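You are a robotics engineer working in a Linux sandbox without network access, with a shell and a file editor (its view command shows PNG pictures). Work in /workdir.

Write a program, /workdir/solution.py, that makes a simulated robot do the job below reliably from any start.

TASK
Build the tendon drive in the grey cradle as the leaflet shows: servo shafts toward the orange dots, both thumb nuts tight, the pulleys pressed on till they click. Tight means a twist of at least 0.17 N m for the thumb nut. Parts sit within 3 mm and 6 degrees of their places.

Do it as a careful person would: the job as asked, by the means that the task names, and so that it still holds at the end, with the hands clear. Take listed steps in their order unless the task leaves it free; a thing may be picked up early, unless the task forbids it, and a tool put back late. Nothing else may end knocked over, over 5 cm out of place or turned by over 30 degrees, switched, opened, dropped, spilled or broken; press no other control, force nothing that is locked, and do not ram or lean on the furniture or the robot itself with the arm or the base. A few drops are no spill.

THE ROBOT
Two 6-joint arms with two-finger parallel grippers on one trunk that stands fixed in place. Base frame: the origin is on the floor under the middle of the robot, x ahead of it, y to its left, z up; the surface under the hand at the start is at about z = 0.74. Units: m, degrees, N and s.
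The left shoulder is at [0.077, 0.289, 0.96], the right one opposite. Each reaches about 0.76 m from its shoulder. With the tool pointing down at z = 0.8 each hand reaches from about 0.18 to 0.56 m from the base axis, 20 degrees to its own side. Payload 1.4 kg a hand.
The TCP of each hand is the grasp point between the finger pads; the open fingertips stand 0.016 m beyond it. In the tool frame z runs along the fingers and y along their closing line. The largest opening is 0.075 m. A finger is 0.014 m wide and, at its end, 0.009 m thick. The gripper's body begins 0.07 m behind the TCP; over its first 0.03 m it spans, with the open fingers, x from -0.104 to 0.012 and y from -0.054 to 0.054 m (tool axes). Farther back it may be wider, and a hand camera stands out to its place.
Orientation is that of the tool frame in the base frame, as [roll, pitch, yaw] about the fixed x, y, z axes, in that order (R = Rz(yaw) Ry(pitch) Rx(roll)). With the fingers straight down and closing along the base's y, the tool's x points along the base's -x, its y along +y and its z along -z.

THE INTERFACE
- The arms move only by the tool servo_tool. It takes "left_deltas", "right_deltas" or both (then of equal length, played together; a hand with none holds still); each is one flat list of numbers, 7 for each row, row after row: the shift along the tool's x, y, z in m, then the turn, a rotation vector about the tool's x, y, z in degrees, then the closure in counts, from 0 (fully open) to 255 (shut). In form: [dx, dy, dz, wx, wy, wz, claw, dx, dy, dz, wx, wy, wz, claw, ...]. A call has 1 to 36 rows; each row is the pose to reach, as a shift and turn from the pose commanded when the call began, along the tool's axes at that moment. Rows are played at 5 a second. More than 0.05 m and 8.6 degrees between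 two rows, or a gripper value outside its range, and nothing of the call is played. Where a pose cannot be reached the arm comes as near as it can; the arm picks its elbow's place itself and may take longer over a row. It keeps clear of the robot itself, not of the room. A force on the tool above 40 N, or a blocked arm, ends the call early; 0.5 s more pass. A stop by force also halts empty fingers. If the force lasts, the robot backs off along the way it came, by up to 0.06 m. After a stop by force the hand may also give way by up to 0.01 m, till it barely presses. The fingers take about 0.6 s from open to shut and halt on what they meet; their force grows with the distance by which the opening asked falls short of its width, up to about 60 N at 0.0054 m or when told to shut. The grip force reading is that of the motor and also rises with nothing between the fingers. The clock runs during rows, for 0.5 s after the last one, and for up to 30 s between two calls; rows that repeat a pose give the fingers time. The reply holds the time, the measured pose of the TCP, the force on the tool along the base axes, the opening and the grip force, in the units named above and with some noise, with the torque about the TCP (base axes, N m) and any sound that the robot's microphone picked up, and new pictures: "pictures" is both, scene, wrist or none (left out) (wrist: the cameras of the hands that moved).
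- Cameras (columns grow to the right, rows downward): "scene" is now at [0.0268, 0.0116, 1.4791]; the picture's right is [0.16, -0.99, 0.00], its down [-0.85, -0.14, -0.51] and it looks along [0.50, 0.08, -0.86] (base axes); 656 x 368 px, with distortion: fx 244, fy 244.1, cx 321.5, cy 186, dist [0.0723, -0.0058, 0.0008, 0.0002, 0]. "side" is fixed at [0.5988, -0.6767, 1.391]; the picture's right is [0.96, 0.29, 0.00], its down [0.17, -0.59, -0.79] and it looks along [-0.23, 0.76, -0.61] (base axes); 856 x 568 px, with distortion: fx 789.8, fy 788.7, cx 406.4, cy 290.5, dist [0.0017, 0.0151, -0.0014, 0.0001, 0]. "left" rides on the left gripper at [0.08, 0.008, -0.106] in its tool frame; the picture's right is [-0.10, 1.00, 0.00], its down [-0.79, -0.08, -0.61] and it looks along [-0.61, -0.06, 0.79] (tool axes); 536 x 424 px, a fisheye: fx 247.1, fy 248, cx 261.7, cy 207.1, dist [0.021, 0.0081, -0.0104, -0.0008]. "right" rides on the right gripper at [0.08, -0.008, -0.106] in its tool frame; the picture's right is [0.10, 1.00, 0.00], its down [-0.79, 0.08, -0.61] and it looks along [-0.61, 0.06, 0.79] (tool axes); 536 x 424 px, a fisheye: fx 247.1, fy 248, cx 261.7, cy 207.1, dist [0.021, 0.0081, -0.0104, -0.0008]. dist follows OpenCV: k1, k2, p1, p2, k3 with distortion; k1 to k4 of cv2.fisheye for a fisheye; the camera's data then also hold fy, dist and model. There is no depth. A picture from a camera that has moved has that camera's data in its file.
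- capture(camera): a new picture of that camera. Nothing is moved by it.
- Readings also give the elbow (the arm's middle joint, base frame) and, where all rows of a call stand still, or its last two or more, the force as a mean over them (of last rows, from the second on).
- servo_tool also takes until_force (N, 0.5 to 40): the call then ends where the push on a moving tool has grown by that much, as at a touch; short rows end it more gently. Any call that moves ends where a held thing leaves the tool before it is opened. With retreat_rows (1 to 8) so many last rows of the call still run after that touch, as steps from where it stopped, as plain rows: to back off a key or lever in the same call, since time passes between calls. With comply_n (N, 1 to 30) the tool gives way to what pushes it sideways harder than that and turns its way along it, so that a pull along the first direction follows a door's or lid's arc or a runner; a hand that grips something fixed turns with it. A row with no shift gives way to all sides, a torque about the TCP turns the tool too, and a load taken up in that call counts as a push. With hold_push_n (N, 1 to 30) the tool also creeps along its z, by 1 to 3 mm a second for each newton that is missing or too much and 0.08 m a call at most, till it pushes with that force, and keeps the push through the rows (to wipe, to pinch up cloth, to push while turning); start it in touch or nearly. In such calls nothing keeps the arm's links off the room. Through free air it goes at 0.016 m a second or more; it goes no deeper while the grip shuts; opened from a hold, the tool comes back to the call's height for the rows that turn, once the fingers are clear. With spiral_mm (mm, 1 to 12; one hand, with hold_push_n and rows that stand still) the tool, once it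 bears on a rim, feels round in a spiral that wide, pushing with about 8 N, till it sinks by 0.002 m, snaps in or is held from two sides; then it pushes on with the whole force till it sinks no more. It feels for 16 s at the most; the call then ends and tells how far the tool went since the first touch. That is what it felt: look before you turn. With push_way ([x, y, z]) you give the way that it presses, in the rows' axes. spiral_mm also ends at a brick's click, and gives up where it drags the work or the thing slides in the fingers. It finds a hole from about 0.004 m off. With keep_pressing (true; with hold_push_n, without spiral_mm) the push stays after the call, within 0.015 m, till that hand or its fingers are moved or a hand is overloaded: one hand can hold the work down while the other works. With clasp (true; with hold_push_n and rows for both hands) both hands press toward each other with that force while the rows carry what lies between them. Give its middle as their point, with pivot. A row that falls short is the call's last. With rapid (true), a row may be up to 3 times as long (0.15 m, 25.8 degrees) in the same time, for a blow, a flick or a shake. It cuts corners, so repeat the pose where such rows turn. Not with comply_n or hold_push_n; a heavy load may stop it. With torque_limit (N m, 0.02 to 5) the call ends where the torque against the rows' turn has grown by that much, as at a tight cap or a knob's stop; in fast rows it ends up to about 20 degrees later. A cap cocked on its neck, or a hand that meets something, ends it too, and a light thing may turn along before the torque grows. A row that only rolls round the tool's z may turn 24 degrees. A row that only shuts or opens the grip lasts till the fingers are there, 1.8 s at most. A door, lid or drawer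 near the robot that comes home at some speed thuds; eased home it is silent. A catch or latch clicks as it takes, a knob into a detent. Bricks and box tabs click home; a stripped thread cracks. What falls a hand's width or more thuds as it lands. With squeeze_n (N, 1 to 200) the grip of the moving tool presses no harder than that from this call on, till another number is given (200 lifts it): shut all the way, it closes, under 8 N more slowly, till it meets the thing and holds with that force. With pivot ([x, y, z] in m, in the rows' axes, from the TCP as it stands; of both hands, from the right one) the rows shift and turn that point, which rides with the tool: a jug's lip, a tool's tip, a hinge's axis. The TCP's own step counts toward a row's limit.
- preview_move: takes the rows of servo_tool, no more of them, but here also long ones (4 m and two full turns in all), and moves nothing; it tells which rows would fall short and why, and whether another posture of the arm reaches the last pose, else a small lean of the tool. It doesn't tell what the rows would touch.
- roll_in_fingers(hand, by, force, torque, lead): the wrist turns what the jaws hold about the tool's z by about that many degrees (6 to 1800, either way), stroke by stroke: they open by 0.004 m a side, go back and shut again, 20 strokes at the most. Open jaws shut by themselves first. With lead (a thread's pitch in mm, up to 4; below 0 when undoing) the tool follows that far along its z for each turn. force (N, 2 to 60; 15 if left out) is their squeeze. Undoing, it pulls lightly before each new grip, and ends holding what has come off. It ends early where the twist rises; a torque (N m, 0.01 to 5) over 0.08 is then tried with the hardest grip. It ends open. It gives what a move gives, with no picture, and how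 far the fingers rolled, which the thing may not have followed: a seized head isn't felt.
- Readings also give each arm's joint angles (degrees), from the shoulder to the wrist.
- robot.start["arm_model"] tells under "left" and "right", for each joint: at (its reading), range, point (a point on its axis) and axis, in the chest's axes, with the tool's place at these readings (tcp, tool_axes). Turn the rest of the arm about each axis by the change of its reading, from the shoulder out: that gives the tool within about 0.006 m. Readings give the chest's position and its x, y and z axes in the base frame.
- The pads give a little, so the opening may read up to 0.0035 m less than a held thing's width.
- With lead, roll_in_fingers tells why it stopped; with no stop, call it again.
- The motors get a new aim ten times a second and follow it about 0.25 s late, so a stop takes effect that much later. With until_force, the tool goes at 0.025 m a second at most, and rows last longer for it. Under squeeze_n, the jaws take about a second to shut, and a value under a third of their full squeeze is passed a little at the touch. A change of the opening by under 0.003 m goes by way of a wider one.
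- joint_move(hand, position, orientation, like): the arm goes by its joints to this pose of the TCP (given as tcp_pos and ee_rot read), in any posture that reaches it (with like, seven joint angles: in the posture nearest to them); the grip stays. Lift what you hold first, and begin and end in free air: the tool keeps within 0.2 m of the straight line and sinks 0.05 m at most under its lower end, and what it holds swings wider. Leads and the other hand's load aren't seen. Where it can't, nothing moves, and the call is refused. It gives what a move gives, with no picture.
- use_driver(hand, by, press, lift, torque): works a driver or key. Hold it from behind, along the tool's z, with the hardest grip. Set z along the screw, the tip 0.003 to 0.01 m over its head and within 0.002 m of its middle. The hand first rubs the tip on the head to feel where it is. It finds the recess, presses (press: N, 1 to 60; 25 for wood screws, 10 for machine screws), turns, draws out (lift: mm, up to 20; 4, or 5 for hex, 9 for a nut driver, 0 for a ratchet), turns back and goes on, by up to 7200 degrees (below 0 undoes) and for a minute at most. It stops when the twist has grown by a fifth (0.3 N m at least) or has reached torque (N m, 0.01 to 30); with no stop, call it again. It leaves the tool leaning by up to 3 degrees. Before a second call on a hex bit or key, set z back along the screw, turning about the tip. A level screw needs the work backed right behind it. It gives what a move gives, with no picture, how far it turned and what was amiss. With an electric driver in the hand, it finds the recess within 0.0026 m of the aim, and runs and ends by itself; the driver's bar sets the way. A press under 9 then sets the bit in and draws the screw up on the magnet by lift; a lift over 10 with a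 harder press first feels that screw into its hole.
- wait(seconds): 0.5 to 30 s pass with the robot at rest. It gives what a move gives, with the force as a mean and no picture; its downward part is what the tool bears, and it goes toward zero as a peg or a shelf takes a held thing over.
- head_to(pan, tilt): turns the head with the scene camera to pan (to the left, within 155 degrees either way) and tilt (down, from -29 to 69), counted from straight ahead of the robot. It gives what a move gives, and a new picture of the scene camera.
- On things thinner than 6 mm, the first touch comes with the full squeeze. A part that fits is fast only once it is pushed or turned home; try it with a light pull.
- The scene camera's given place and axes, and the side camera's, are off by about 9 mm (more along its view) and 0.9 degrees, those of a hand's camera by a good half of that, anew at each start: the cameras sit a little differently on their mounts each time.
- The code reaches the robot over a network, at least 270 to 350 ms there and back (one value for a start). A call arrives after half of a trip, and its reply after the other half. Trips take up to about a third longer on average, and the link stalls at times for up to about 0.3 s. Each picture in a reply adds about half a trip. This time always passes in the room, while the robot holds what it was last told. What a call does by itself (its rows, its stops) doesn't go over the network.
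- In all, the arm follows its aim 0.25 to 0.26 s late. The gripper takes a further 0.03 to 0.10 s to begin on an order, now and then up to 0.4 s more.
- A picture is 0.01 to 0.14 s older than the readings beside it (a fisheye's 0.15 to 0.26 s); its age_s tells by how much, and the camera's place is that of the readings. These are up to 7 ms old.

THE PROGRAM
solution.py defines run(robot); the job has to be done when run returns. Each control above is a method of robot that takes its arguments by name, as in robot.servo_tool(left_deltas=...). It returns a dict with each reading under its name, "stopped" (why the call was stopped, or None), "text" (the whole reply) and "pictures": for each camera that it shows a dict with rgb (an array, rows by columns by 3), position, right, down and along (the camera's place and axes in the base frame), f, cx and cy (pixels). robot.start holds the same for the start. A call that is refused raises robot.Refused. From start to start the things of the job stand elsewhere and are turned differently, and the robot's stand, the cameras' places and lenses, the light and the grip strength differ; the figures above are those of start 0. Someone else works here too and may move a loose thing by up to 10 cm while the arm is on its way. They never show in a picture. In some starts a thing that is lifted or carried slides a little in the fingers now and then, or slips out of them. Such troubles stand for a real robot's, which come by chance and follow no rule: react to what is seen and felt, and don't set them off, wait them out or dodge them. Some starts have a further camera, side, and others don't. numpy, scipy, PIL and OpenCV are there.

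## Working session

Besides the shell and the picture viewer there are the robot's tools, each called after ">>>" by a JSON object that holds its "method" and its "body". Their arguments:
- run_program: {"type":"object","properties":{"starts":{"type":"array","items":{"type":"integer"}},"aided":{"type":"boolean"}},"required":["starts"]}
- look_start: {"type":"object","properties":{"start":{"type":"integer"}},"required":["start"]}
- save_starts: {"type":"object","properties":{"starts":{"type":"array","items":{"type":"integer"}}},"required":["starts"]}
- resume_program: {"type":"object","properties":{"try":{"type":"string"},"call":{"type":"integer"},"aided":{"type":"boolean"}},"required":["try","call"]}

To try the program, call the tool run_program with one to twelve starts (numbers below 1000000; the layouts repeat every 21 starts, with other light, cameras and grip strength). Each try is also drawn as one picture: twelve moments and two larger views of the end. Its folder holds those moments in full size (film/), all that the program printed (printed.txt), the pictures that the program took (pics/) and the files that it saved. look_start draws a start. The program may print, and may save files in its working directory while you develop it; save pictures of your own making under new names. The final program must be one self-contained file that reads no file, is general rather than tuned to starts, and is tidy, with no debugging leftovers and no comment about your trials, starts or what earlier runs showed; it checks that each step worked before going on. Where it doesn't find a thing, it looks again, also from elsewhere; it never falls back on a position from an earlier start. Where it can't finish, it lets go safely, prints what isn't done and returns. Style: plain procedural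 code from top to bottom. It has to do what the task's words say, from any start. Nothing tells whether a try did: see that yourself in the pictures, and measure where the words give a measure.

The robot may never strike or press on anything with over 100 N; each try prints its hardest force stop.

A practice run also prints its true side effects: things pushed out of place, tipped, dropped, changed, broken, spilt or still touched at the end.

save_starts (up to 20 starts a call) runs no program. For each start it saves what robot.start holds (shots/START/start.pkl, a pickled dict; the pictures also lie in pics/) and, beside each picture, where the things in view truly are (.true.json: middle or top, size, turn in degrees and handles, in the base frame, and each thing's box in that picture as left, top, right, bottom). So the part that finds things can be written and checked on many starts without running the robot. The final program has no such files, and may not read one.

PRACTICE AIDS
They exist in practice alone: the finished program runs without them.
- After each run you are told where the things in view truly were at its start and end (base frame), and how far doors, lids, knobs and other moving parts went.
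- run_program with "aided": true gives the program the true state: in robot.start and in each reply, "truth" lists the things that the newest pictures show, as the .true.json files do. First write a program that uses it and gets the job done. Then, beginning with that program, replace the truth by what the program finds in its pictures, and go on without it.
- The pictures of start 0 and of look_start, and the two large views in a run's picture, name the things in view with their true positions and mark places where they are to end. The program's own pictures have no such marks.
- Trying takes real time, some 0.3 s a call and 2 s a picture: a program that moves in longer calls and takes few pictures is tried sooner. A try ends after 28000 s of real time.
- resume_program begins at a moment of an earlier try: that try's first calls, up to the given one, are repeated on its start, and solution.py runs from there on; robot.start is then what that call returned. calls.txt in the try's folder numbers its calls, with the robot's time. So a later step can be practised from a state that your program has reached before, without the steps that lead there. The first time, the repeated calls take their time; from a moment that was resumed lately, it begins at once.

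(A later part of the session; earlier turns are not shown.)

View /workdir/tmp/side0.png

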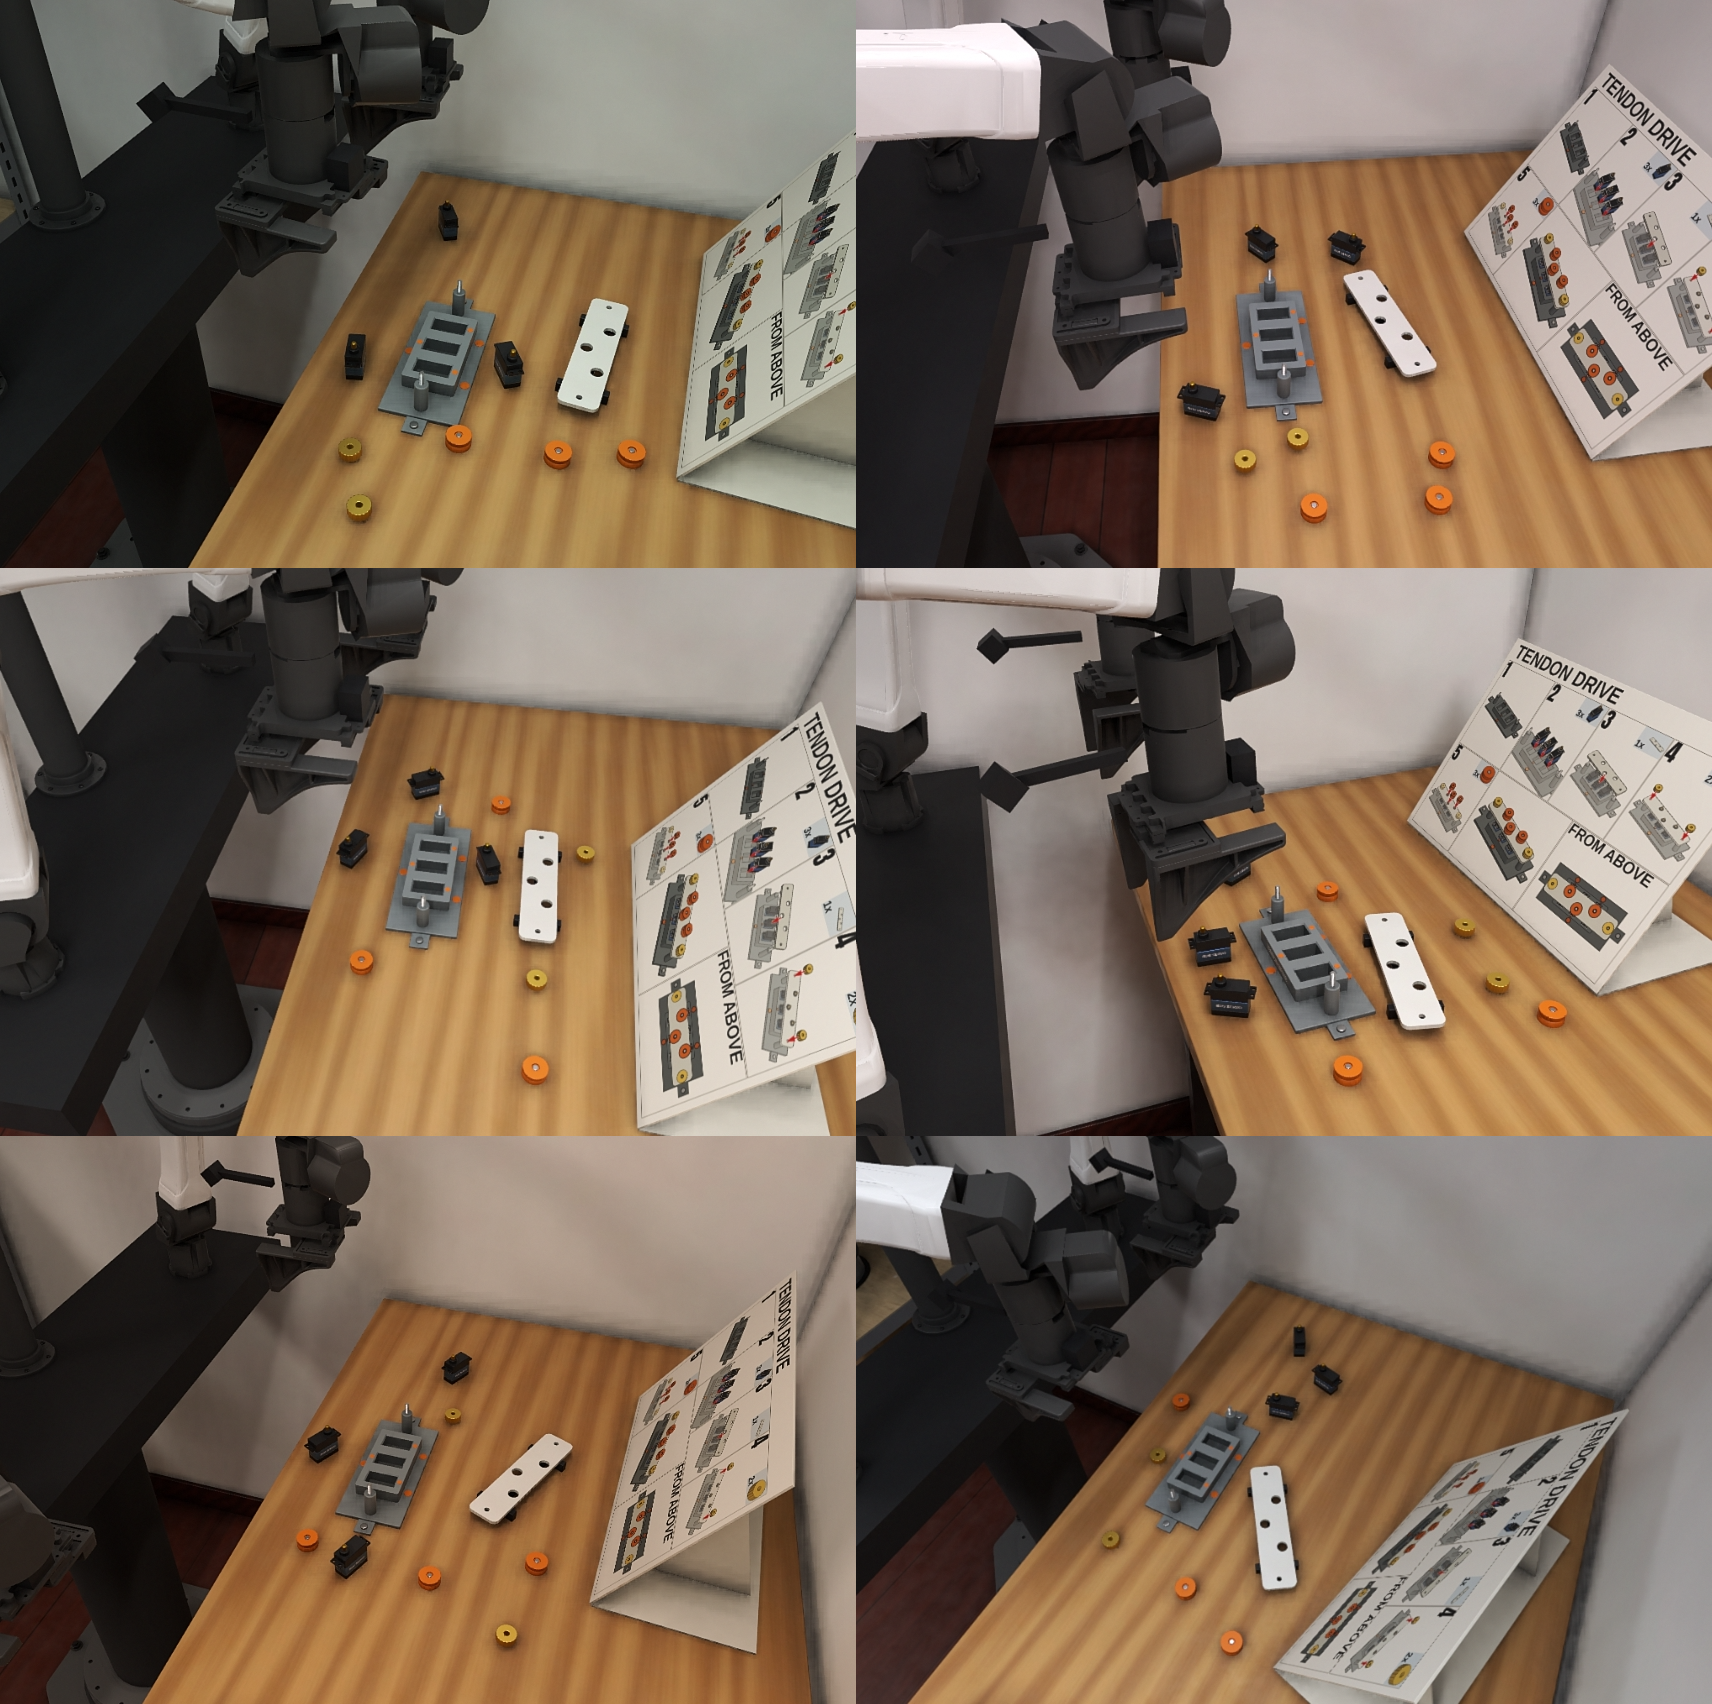

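View /workdir/tmp/scene0.png

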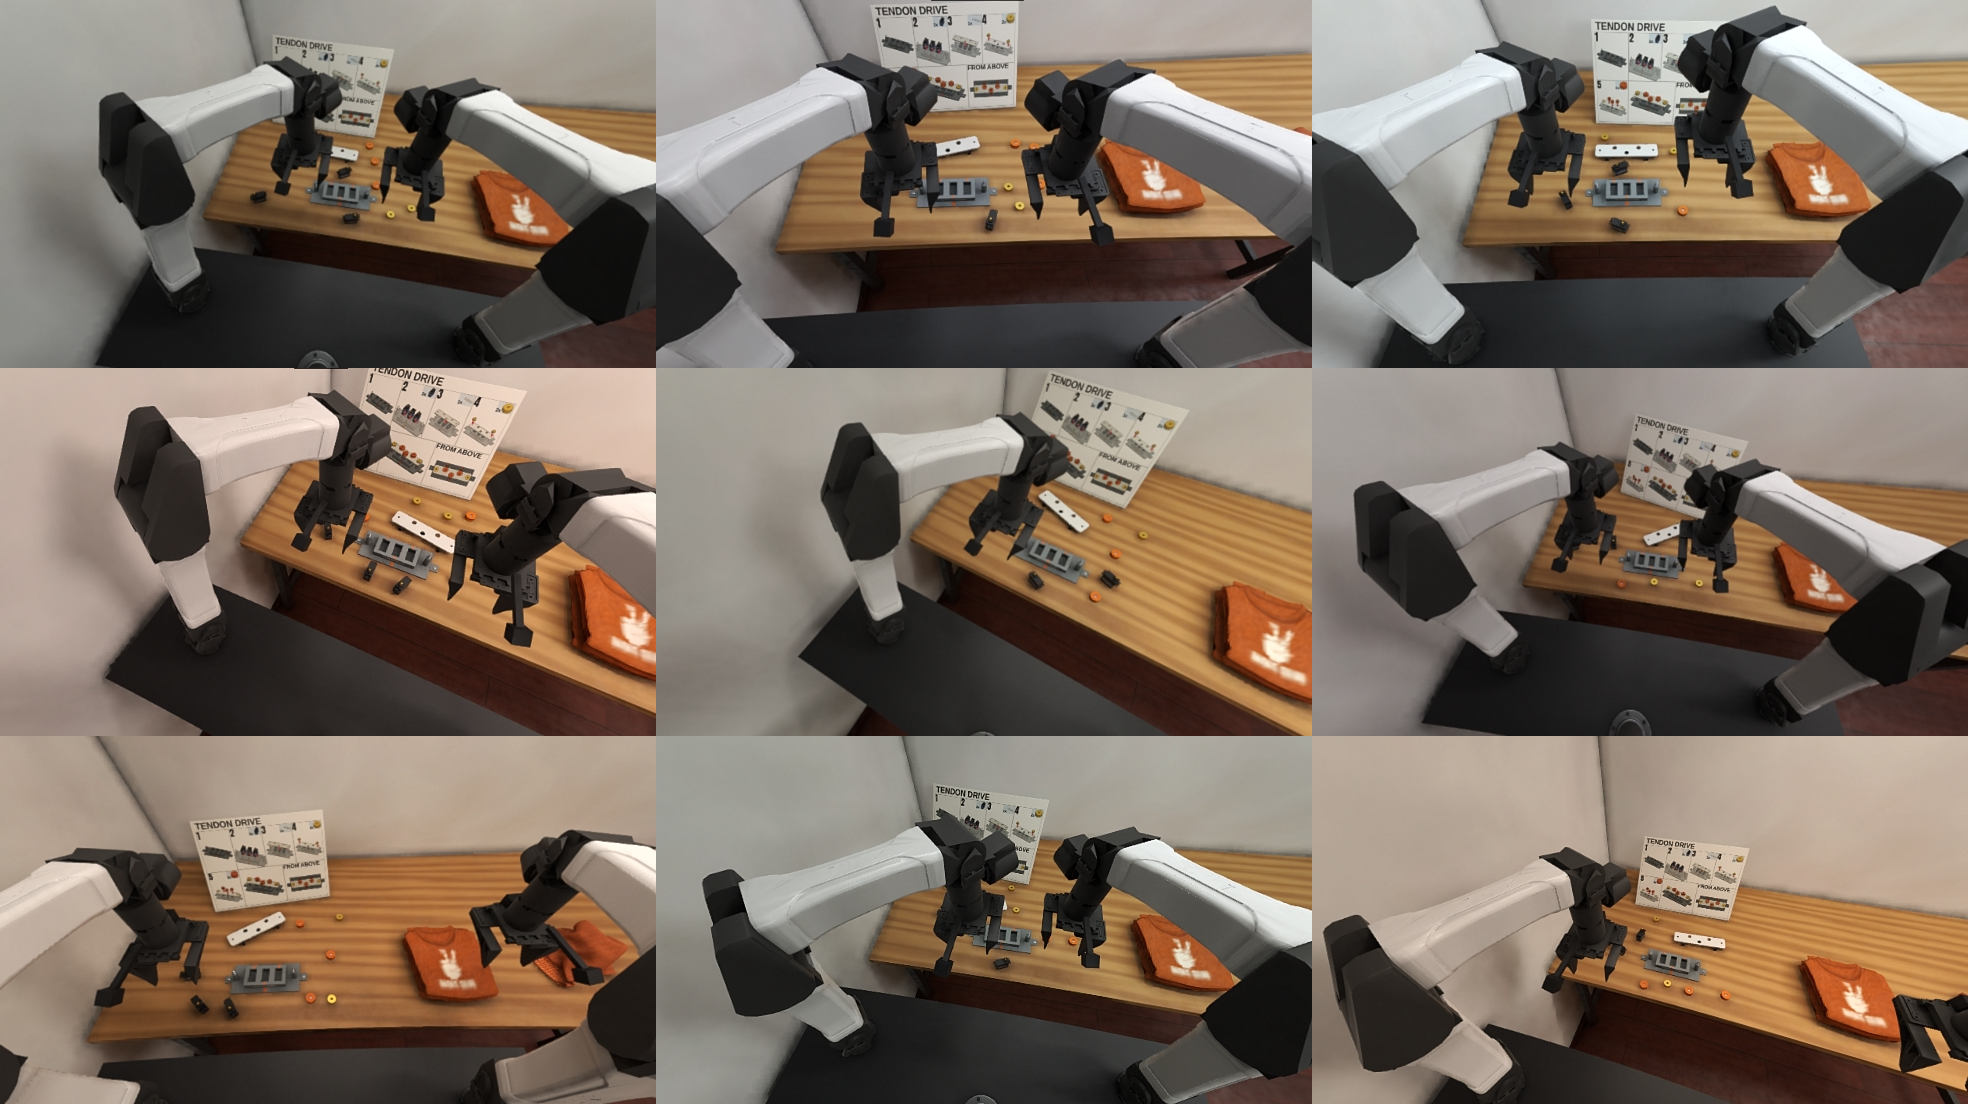

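View /workdir/tmp/side6.png

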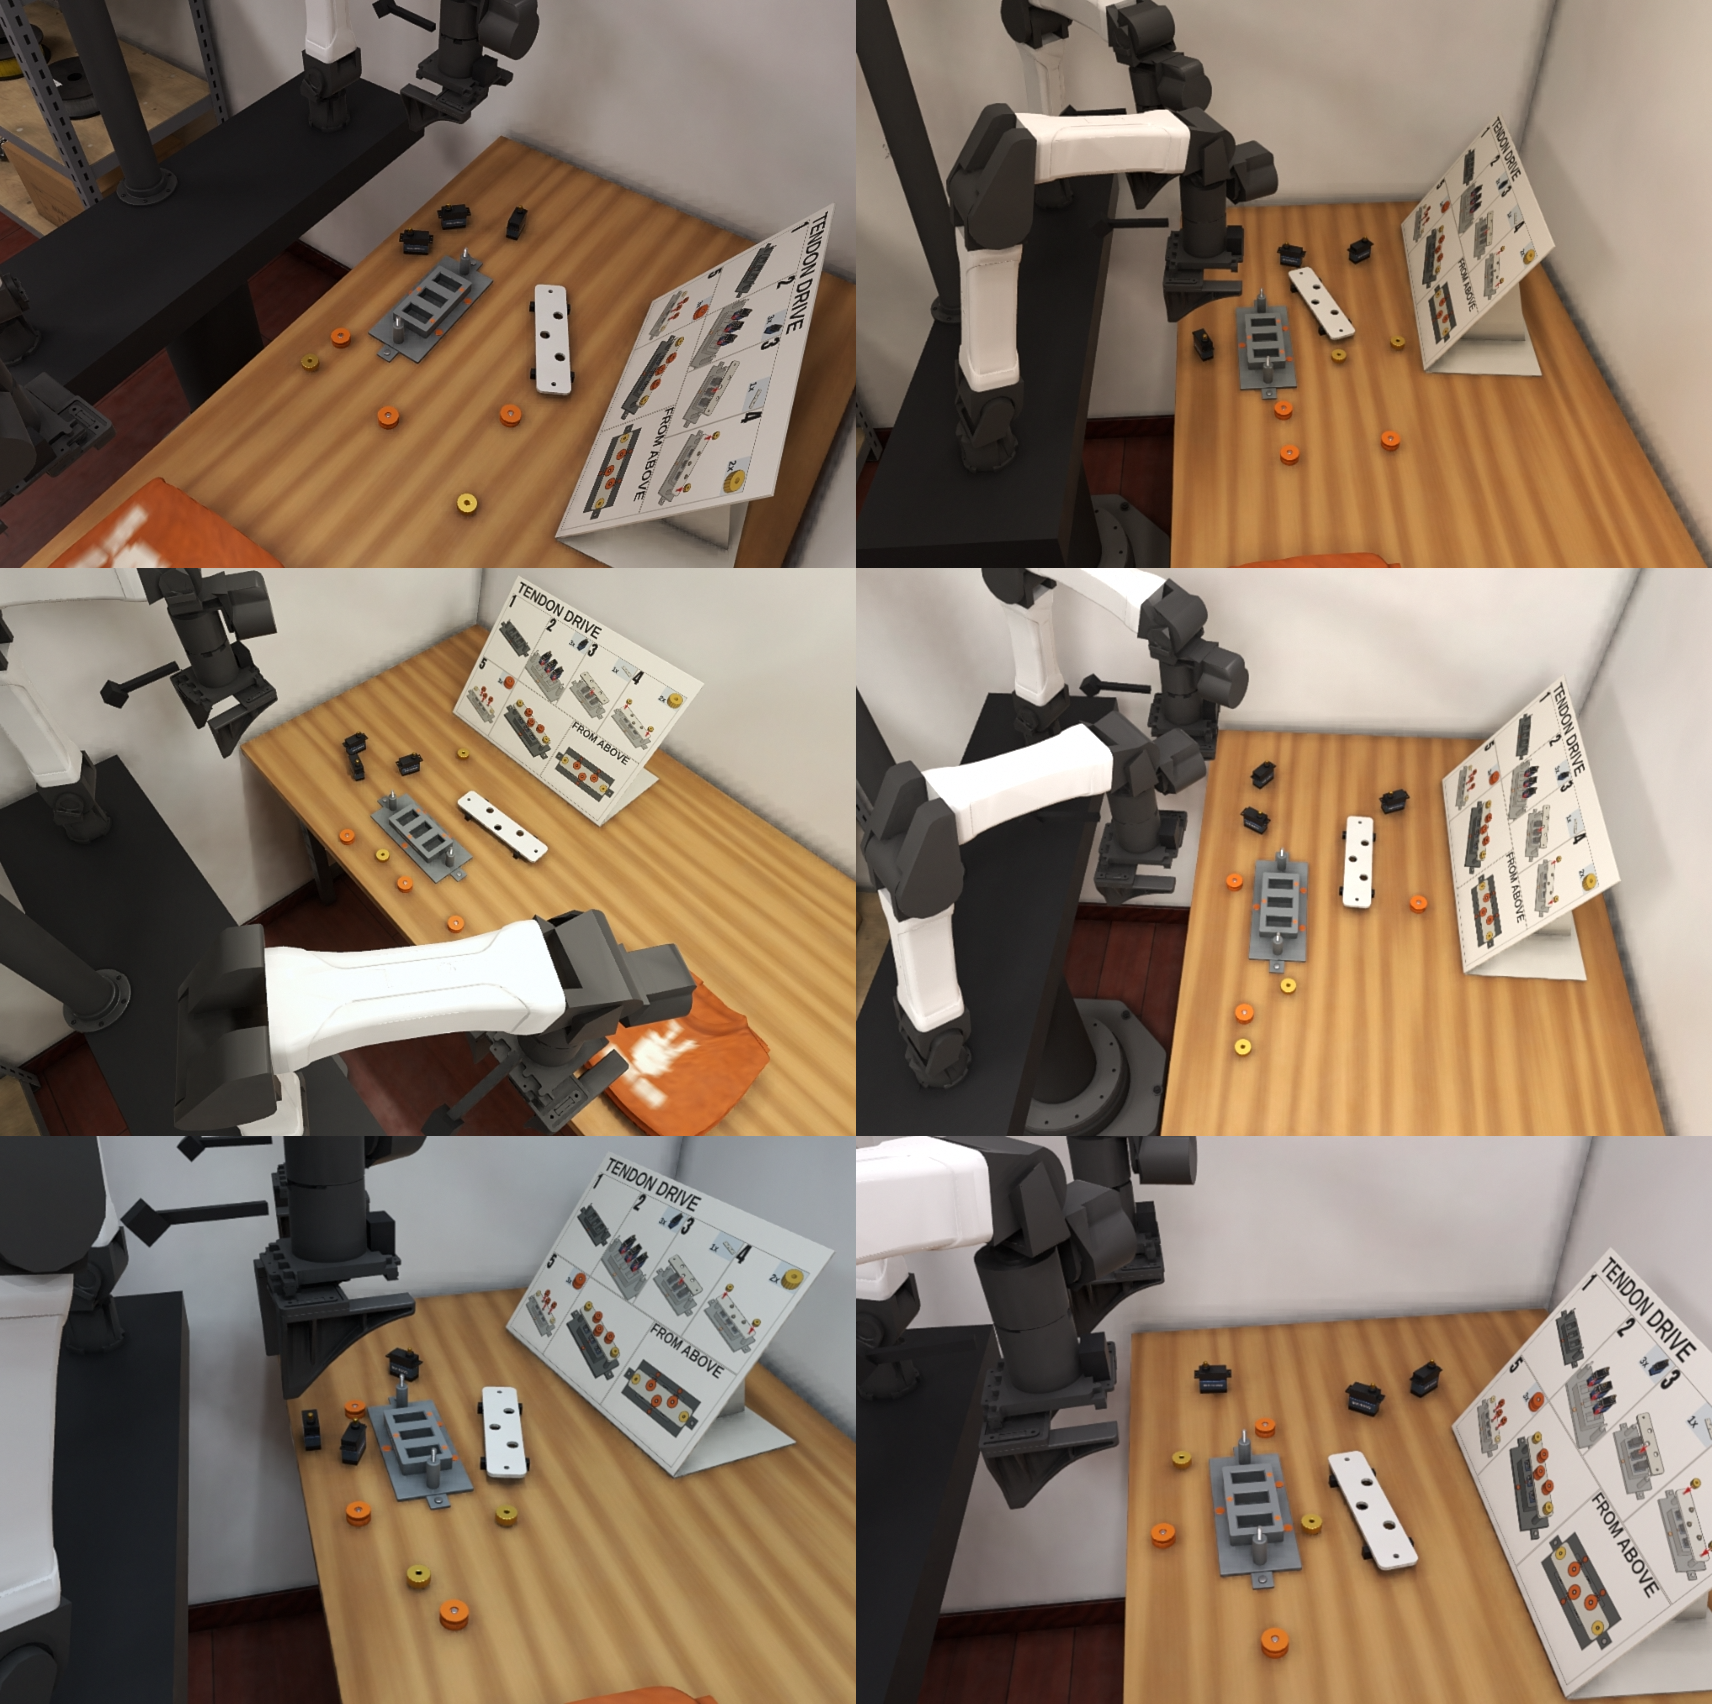

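View /workdir/tmp/side12.png

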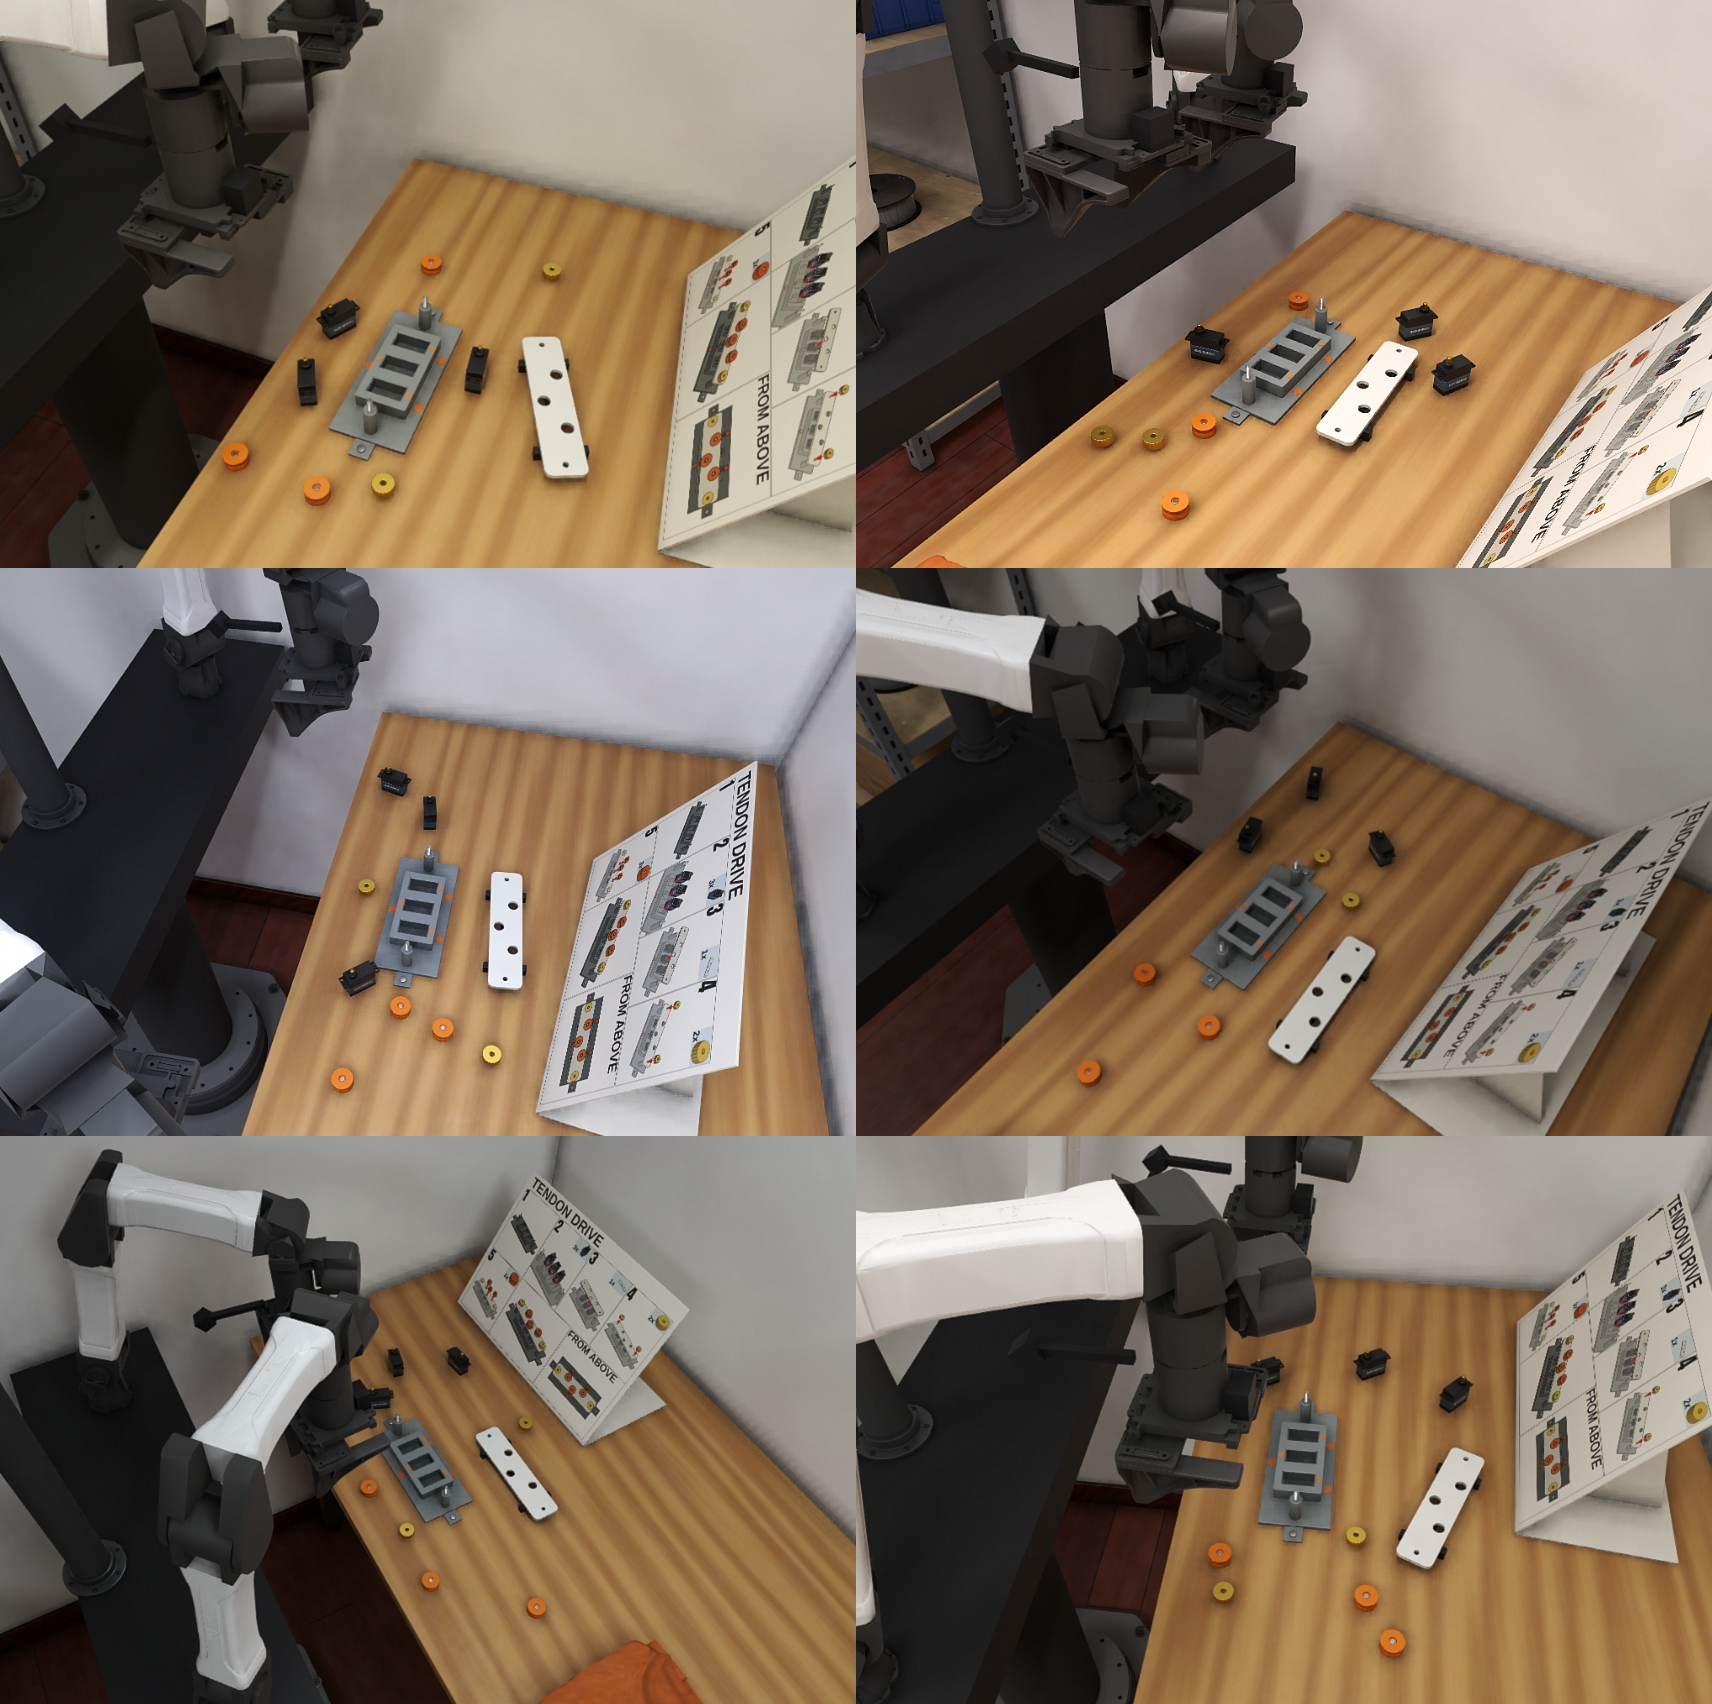

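```bash
cd /workdir; python3 -c "
import pickle,numpy as np,cv2
from PIL import Image
im=pickle.load(open('shots/3/start.pkl','rb'))['pictures']['side']['rgb']
src=np.float32([[1517-856,640-568],[1790-856,752-568],[1600-856,992-568],[1408-856,822-568]])
M=cv2.getPerspectiveTransform(src,np.float32([[0,0],[1200,0],[1200,850],[0,850]]))
Image.fromarray(cv2.warpPerspective(im,M,(1200,850),flags=cv2.INTER_CUBIC)).save('tmp/leaf.png')
Image.fromarray(im[280:540,290:660]).resize((1480,1040),Image.BICUBIC).save('tmp/crop.png')
"
```

```text
(no output)
```

View /workdir/tmp/leaf.png

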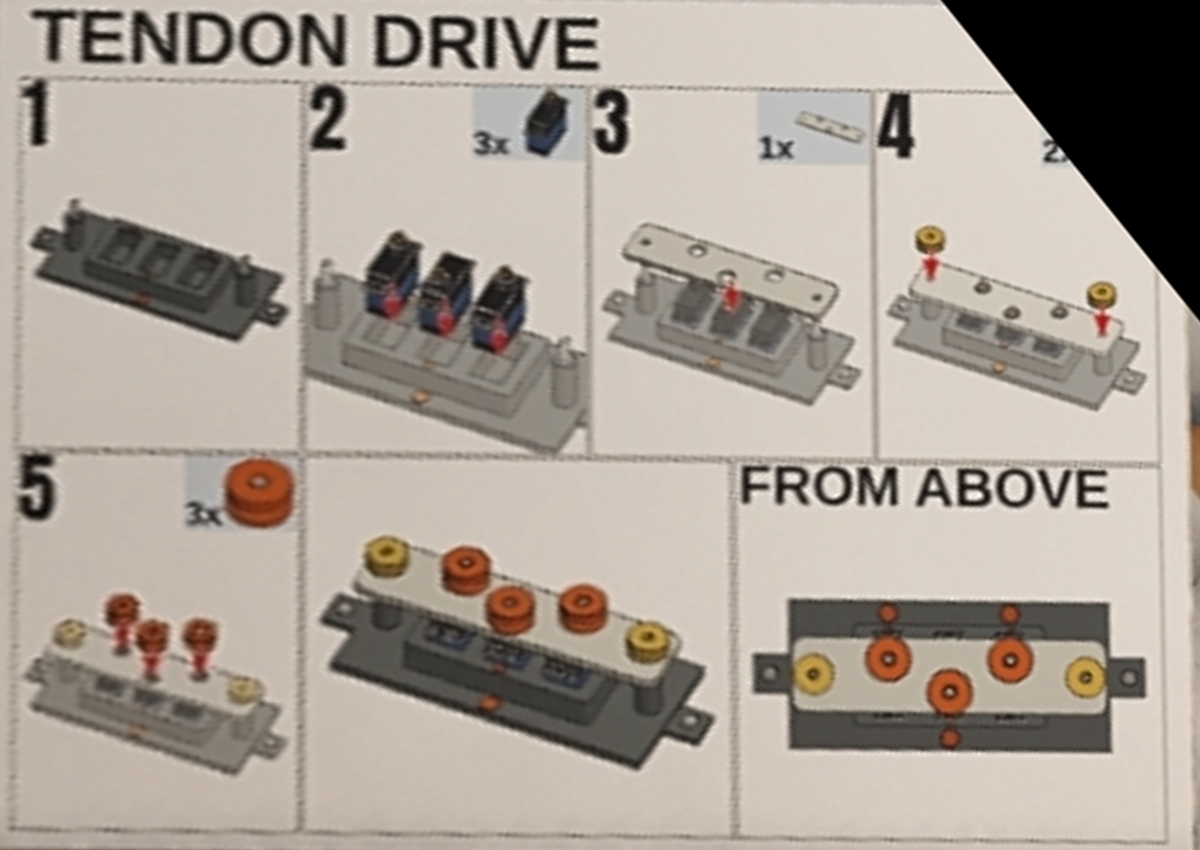

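View /workdir/tmp/crop.png

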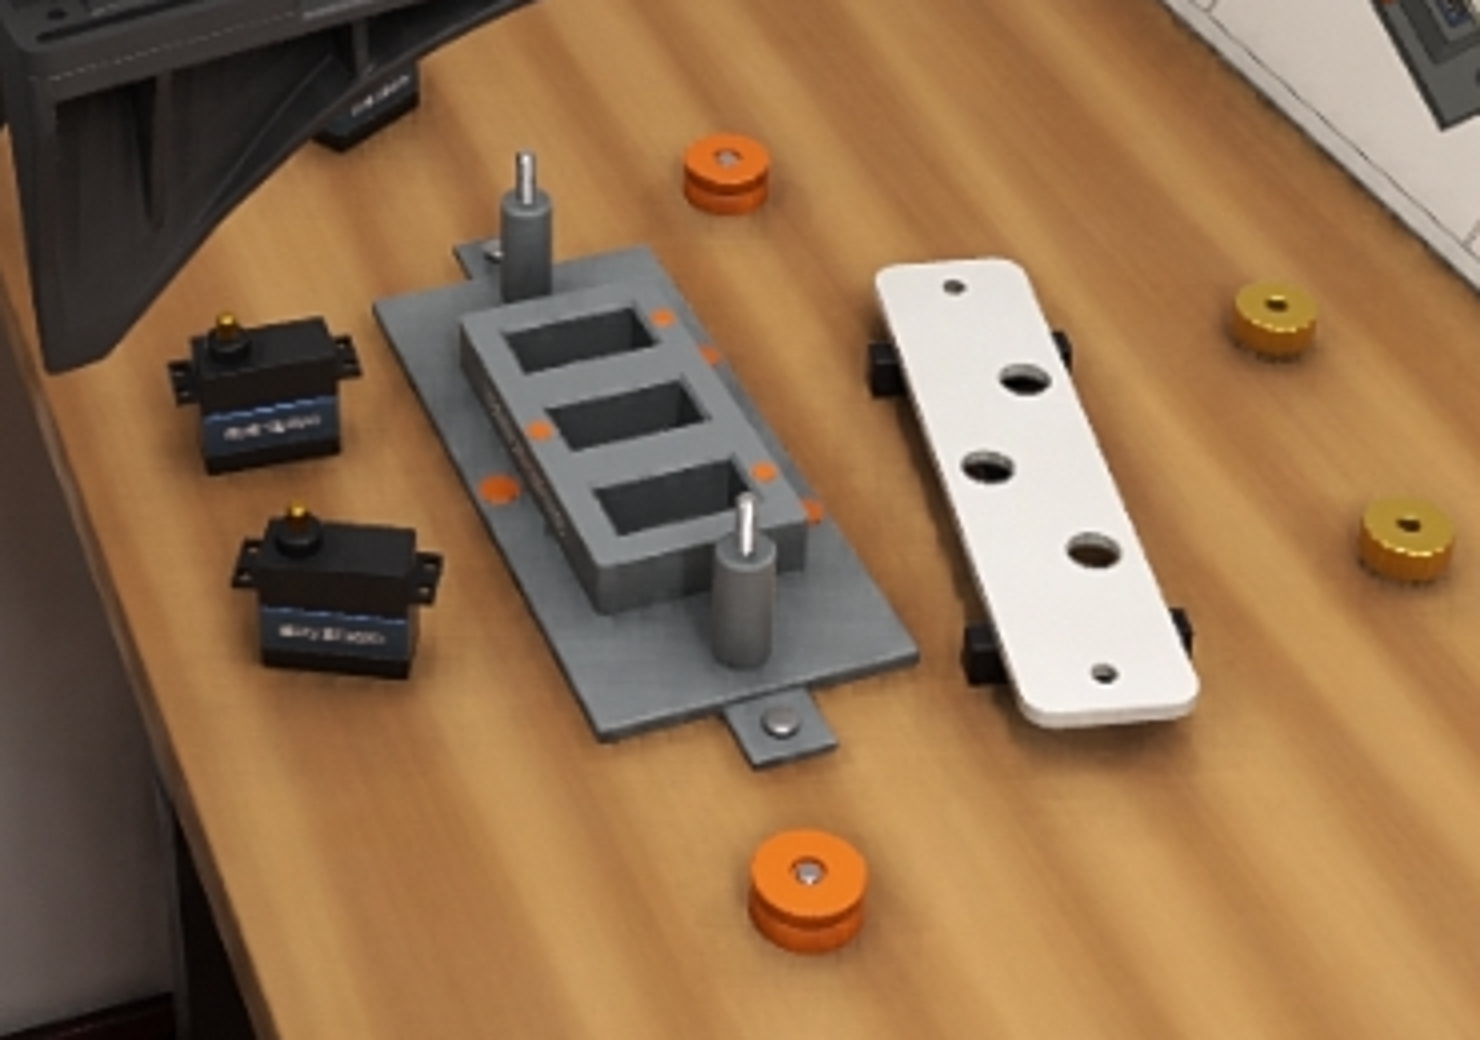

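```bash
cd /workdir; cat > tmp/kin0.py <<'E'
import pickle,numpy as np
from scipy.spatial.transform import Rotation as Ro
np.set_printoptions(precision=4,suppress=True,linewidth=150)
for hand in ('left','right'):
  Z=[]
  for s in range(21):
    d=pickle.load(open(f'shots/{s}/start.pkl','rb'))
    m=d['arm_model'][hand]
    idx=[0,1,3,4,5,6]
    P=np.array(m['point'])[idx];A=np.array(m['axis'])[idx];q=np.radians(m['at'])[idx]
    q0=np.radians([0,0,90,90,90,0])
    T=np.eye(4);out=[]
    for p,a,dq in zip(P,A,q0-q):
        a=a/np.linalg.norm(a)
        out.append(np.r_[T[:3,:3]@p+T[:3,3],T[:3,:3]@a])
        E=np.eye(4);E[:3,:3]=Ro.from_rotvec(a*dq).as_matrix();E[:3,3]=p-E[:3,:3]@p
        T=T@E
    out.append(np.r_[T[:3,:3]@np.array(m['tcp'])+T[:3,3],T[:3,:3]@np.array(m['tool_axes'][2])])
    out.append(np.r_[T[:3,:3]@np.array(m['tool_axes'][0]),T[:3,:3]@np.array(m['tool_axes'][1])])
    Z.append(out)
  Z=np.array(Z);print(hand);print(Z.mean(0));print(Z.std(0).max())
for s in range(4):
  d=pickle.load(open(f'shots/{s}/start.pkl','rb'))
  for hand in ('left','right'):
    R=Ro.from_euler('xyz',d[hand+'_ee_rot'],degrees=True).as_matrix();p=d['pictures'][hand]
    print(hand,R.T@(p['position']-d[hand+'_tcp_pos']),R.T@p['right'],R.T@p['down'],R.T@p['along'],p['cx'],p['cy'],p['fy'],p['dist'])
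  p=d['pictures']['scene'];print(p['f'],p['fy'],p['cx'],p['cy'],p['dist'])
E
python3 tmp/kin0.py
```

```text
left
[[ 0.06    0.3    -0.0409  0.      0.     -1.    ]
 [ 0.08    0.3    -0.     -0.      1.      0.    ]
 [ 0.08    0.3     0.264  -0.      1.      0.    ]
 [ 0.325   0.3     0.324  -0.      1.      0.    ]
 [ 0.3645  0.3     0.25    1.      0.      0.    ]
 [ 0.325   0.3     0.2147 -0.0001  0.      1.    ]
 [ 0.281   0.3     0.0837  0.0001 -0.     -1.    ]
 [-1.     -0.     -0.0001  0.      1.     -0.    ]]
8.571262003508727e-05
right
[[ 0.06   -0.3    -0.0409  0.      0.      1.    ]
 [ 0.08   -0.3    -0.      0.      1.      0.    ]
 [ 0.08   -0.3     0.264   0.      1.     -0.    ]
 [ 0.325  -0.3     0.324   0.      1.      0.    ]
 [ 0.3645 -0.3     0.25   -1.      0.      0.    ]
 [ 0.325  -0.3     0.2147 -0.     -0.     -1.    ]
 [ 0.281  -0.3     0.0837 -0.     -0.     -1.    ]
 [-1.      0.      0.      0.      1.     -0.    ]]
0.00010415740278241114
left [ 0.0787  0.0075 -0.1067] [-0.0951  0.9955  0.0007] [-0.7874 -0.0748 -0.6118] [-0.609  -0.0588  0.791 ] 261.7 207.1 248.0 [ 0.021   0.0081 -0.0104 -0.0008]
right [ 0.0789 -0.0082 -0.1063] [0.1004 0.995  0.    ] [-0.7872  0.0795 -0.6117] [-0.6086  0.0613  0.7911] 261.7 207.1 248.0 [ 0.021   0.0081 -0.0104 -0.0008]
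244.0 244.1 321.5 186.0 [ 0.0723 -0.0058  0.0008  0.0002  0.    ]
left [ 0.0791  0.0077 -0.1065] [-0.0984  0.9952 -0.0002] [-0.7862 -0.0779 -0.6131] [-0.61   -0.0602  0.79  ] 261.7 207.1 248.0 [ 0.021   0.0081 -0.0104 -0.0008]
right [ 0.0789 -0.0078 -0.1065] [0.0966 0.9953 0.0001] [-0.7866  0.0764 -0.6127] [-0.6098  0.0591  0.7903] 261.7 207.1 248.0 [ 0.021   0.0081 -0.0104 -0.0008]
300.3 300.4 321.5 186.0 [ 0.0723 -0.0058  0.0008  0.0002  0.    ]
left [ 0.08    0.0081 -0.1063] [-0.0982  0.9951 -0.0009] [-0.7881 -0.0782 -0.6106] [-0.6077 -0.0593  0.7919] 261.7 207.1 248.0 [ 0.021   0.0081 -0.0104 -0.0008]
right [ 0.0799 -0.0077 -0.1063] [ 0.0967  0.9953 -0.0015] [-0.7882  0.0757 -0.6107] [-0.6077  0.0602  0.7918] 261.7 207.1 248.0 [ 0.021   0.0081 -0.0104 -0.0008]
283.8 283.9 321.5 186.0 [ 0.0723 -0.0058  0.0008  0.0002  0.    ]
left [ 0.0791  0.0076 -0.1066] [-0.0972  0.9952 -0.0005] [-0.7859 -0.077  -0.6136] [-0.6106 -0.0591  0.7896] 261.7 207.1 248.0 [ 0.021   0.0081 -0.0104 -0.0008]
right [ 0.0789 -0.008  -0.1064] [ 0.0993  0.9951 -0.0001] [-0.7859  0.0785 -0.6134] [-0.6105  0.0609  0.7898] 261.7 207.1 248.0 [ 0.021   0.0081 -0.0104 -0.0008]
295.9 296.1 321.5 186.0 [ 0.0723 -0.0058  0.0008  0.0002  0.    ]
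```

>>> {"method": "look_start", "body": {"start": 8}}

```text
time_s: 0.0
left_tcp_pos: [0.2785, 0.1841, 1.0277]
left_ee_rot: [-179.7, 0.0, -179.9]
left_wrist_force: [-0.1, 0.9, -0.2]
left_torque: [-0.01, -0.02, 0.0]
left_finger_gap: 0.0752
left_grip_force: 0.1
left_joint angles: [23.7, 3.9, 0.0, 89.7, 86.3, 89.7, 23.7]
left_elbow: [0.0948, 0.2822, 1.2215]
right_tcp_pos: [0.2787, -0.4373, 1.0032]
right_ee_rot: [-178.8, -0.3, 179.8]
right_wrist_force: [-0.4, -0.2, 0.4]
right_torque: [-0.04, -0.02, -0.02]
right_finger_gap: 0.075
right_grip_force: 0.1
right_joint angles: [-26.9, 5.2, 0.0, 94.0, 80.6, 91.2, -26.7]
right_elbow: [0.0999, -0.3192, 1.2241]
chest position: [-0.0, -0.0001, 0.96]
chest axes: [[1.0, 0.0, 0.0], [0.0, 1.0, 0.0], [0.0, 0.0, 1.0]]
head pan, tilt: [13.8, 47.3]
pictures: runs/003_start8/pics/000_scene.png, runs/003_start8/pics/000_right.png, runs/003_start8/pics/000_left.png, runs/003_start8/pics/000_side.png
```

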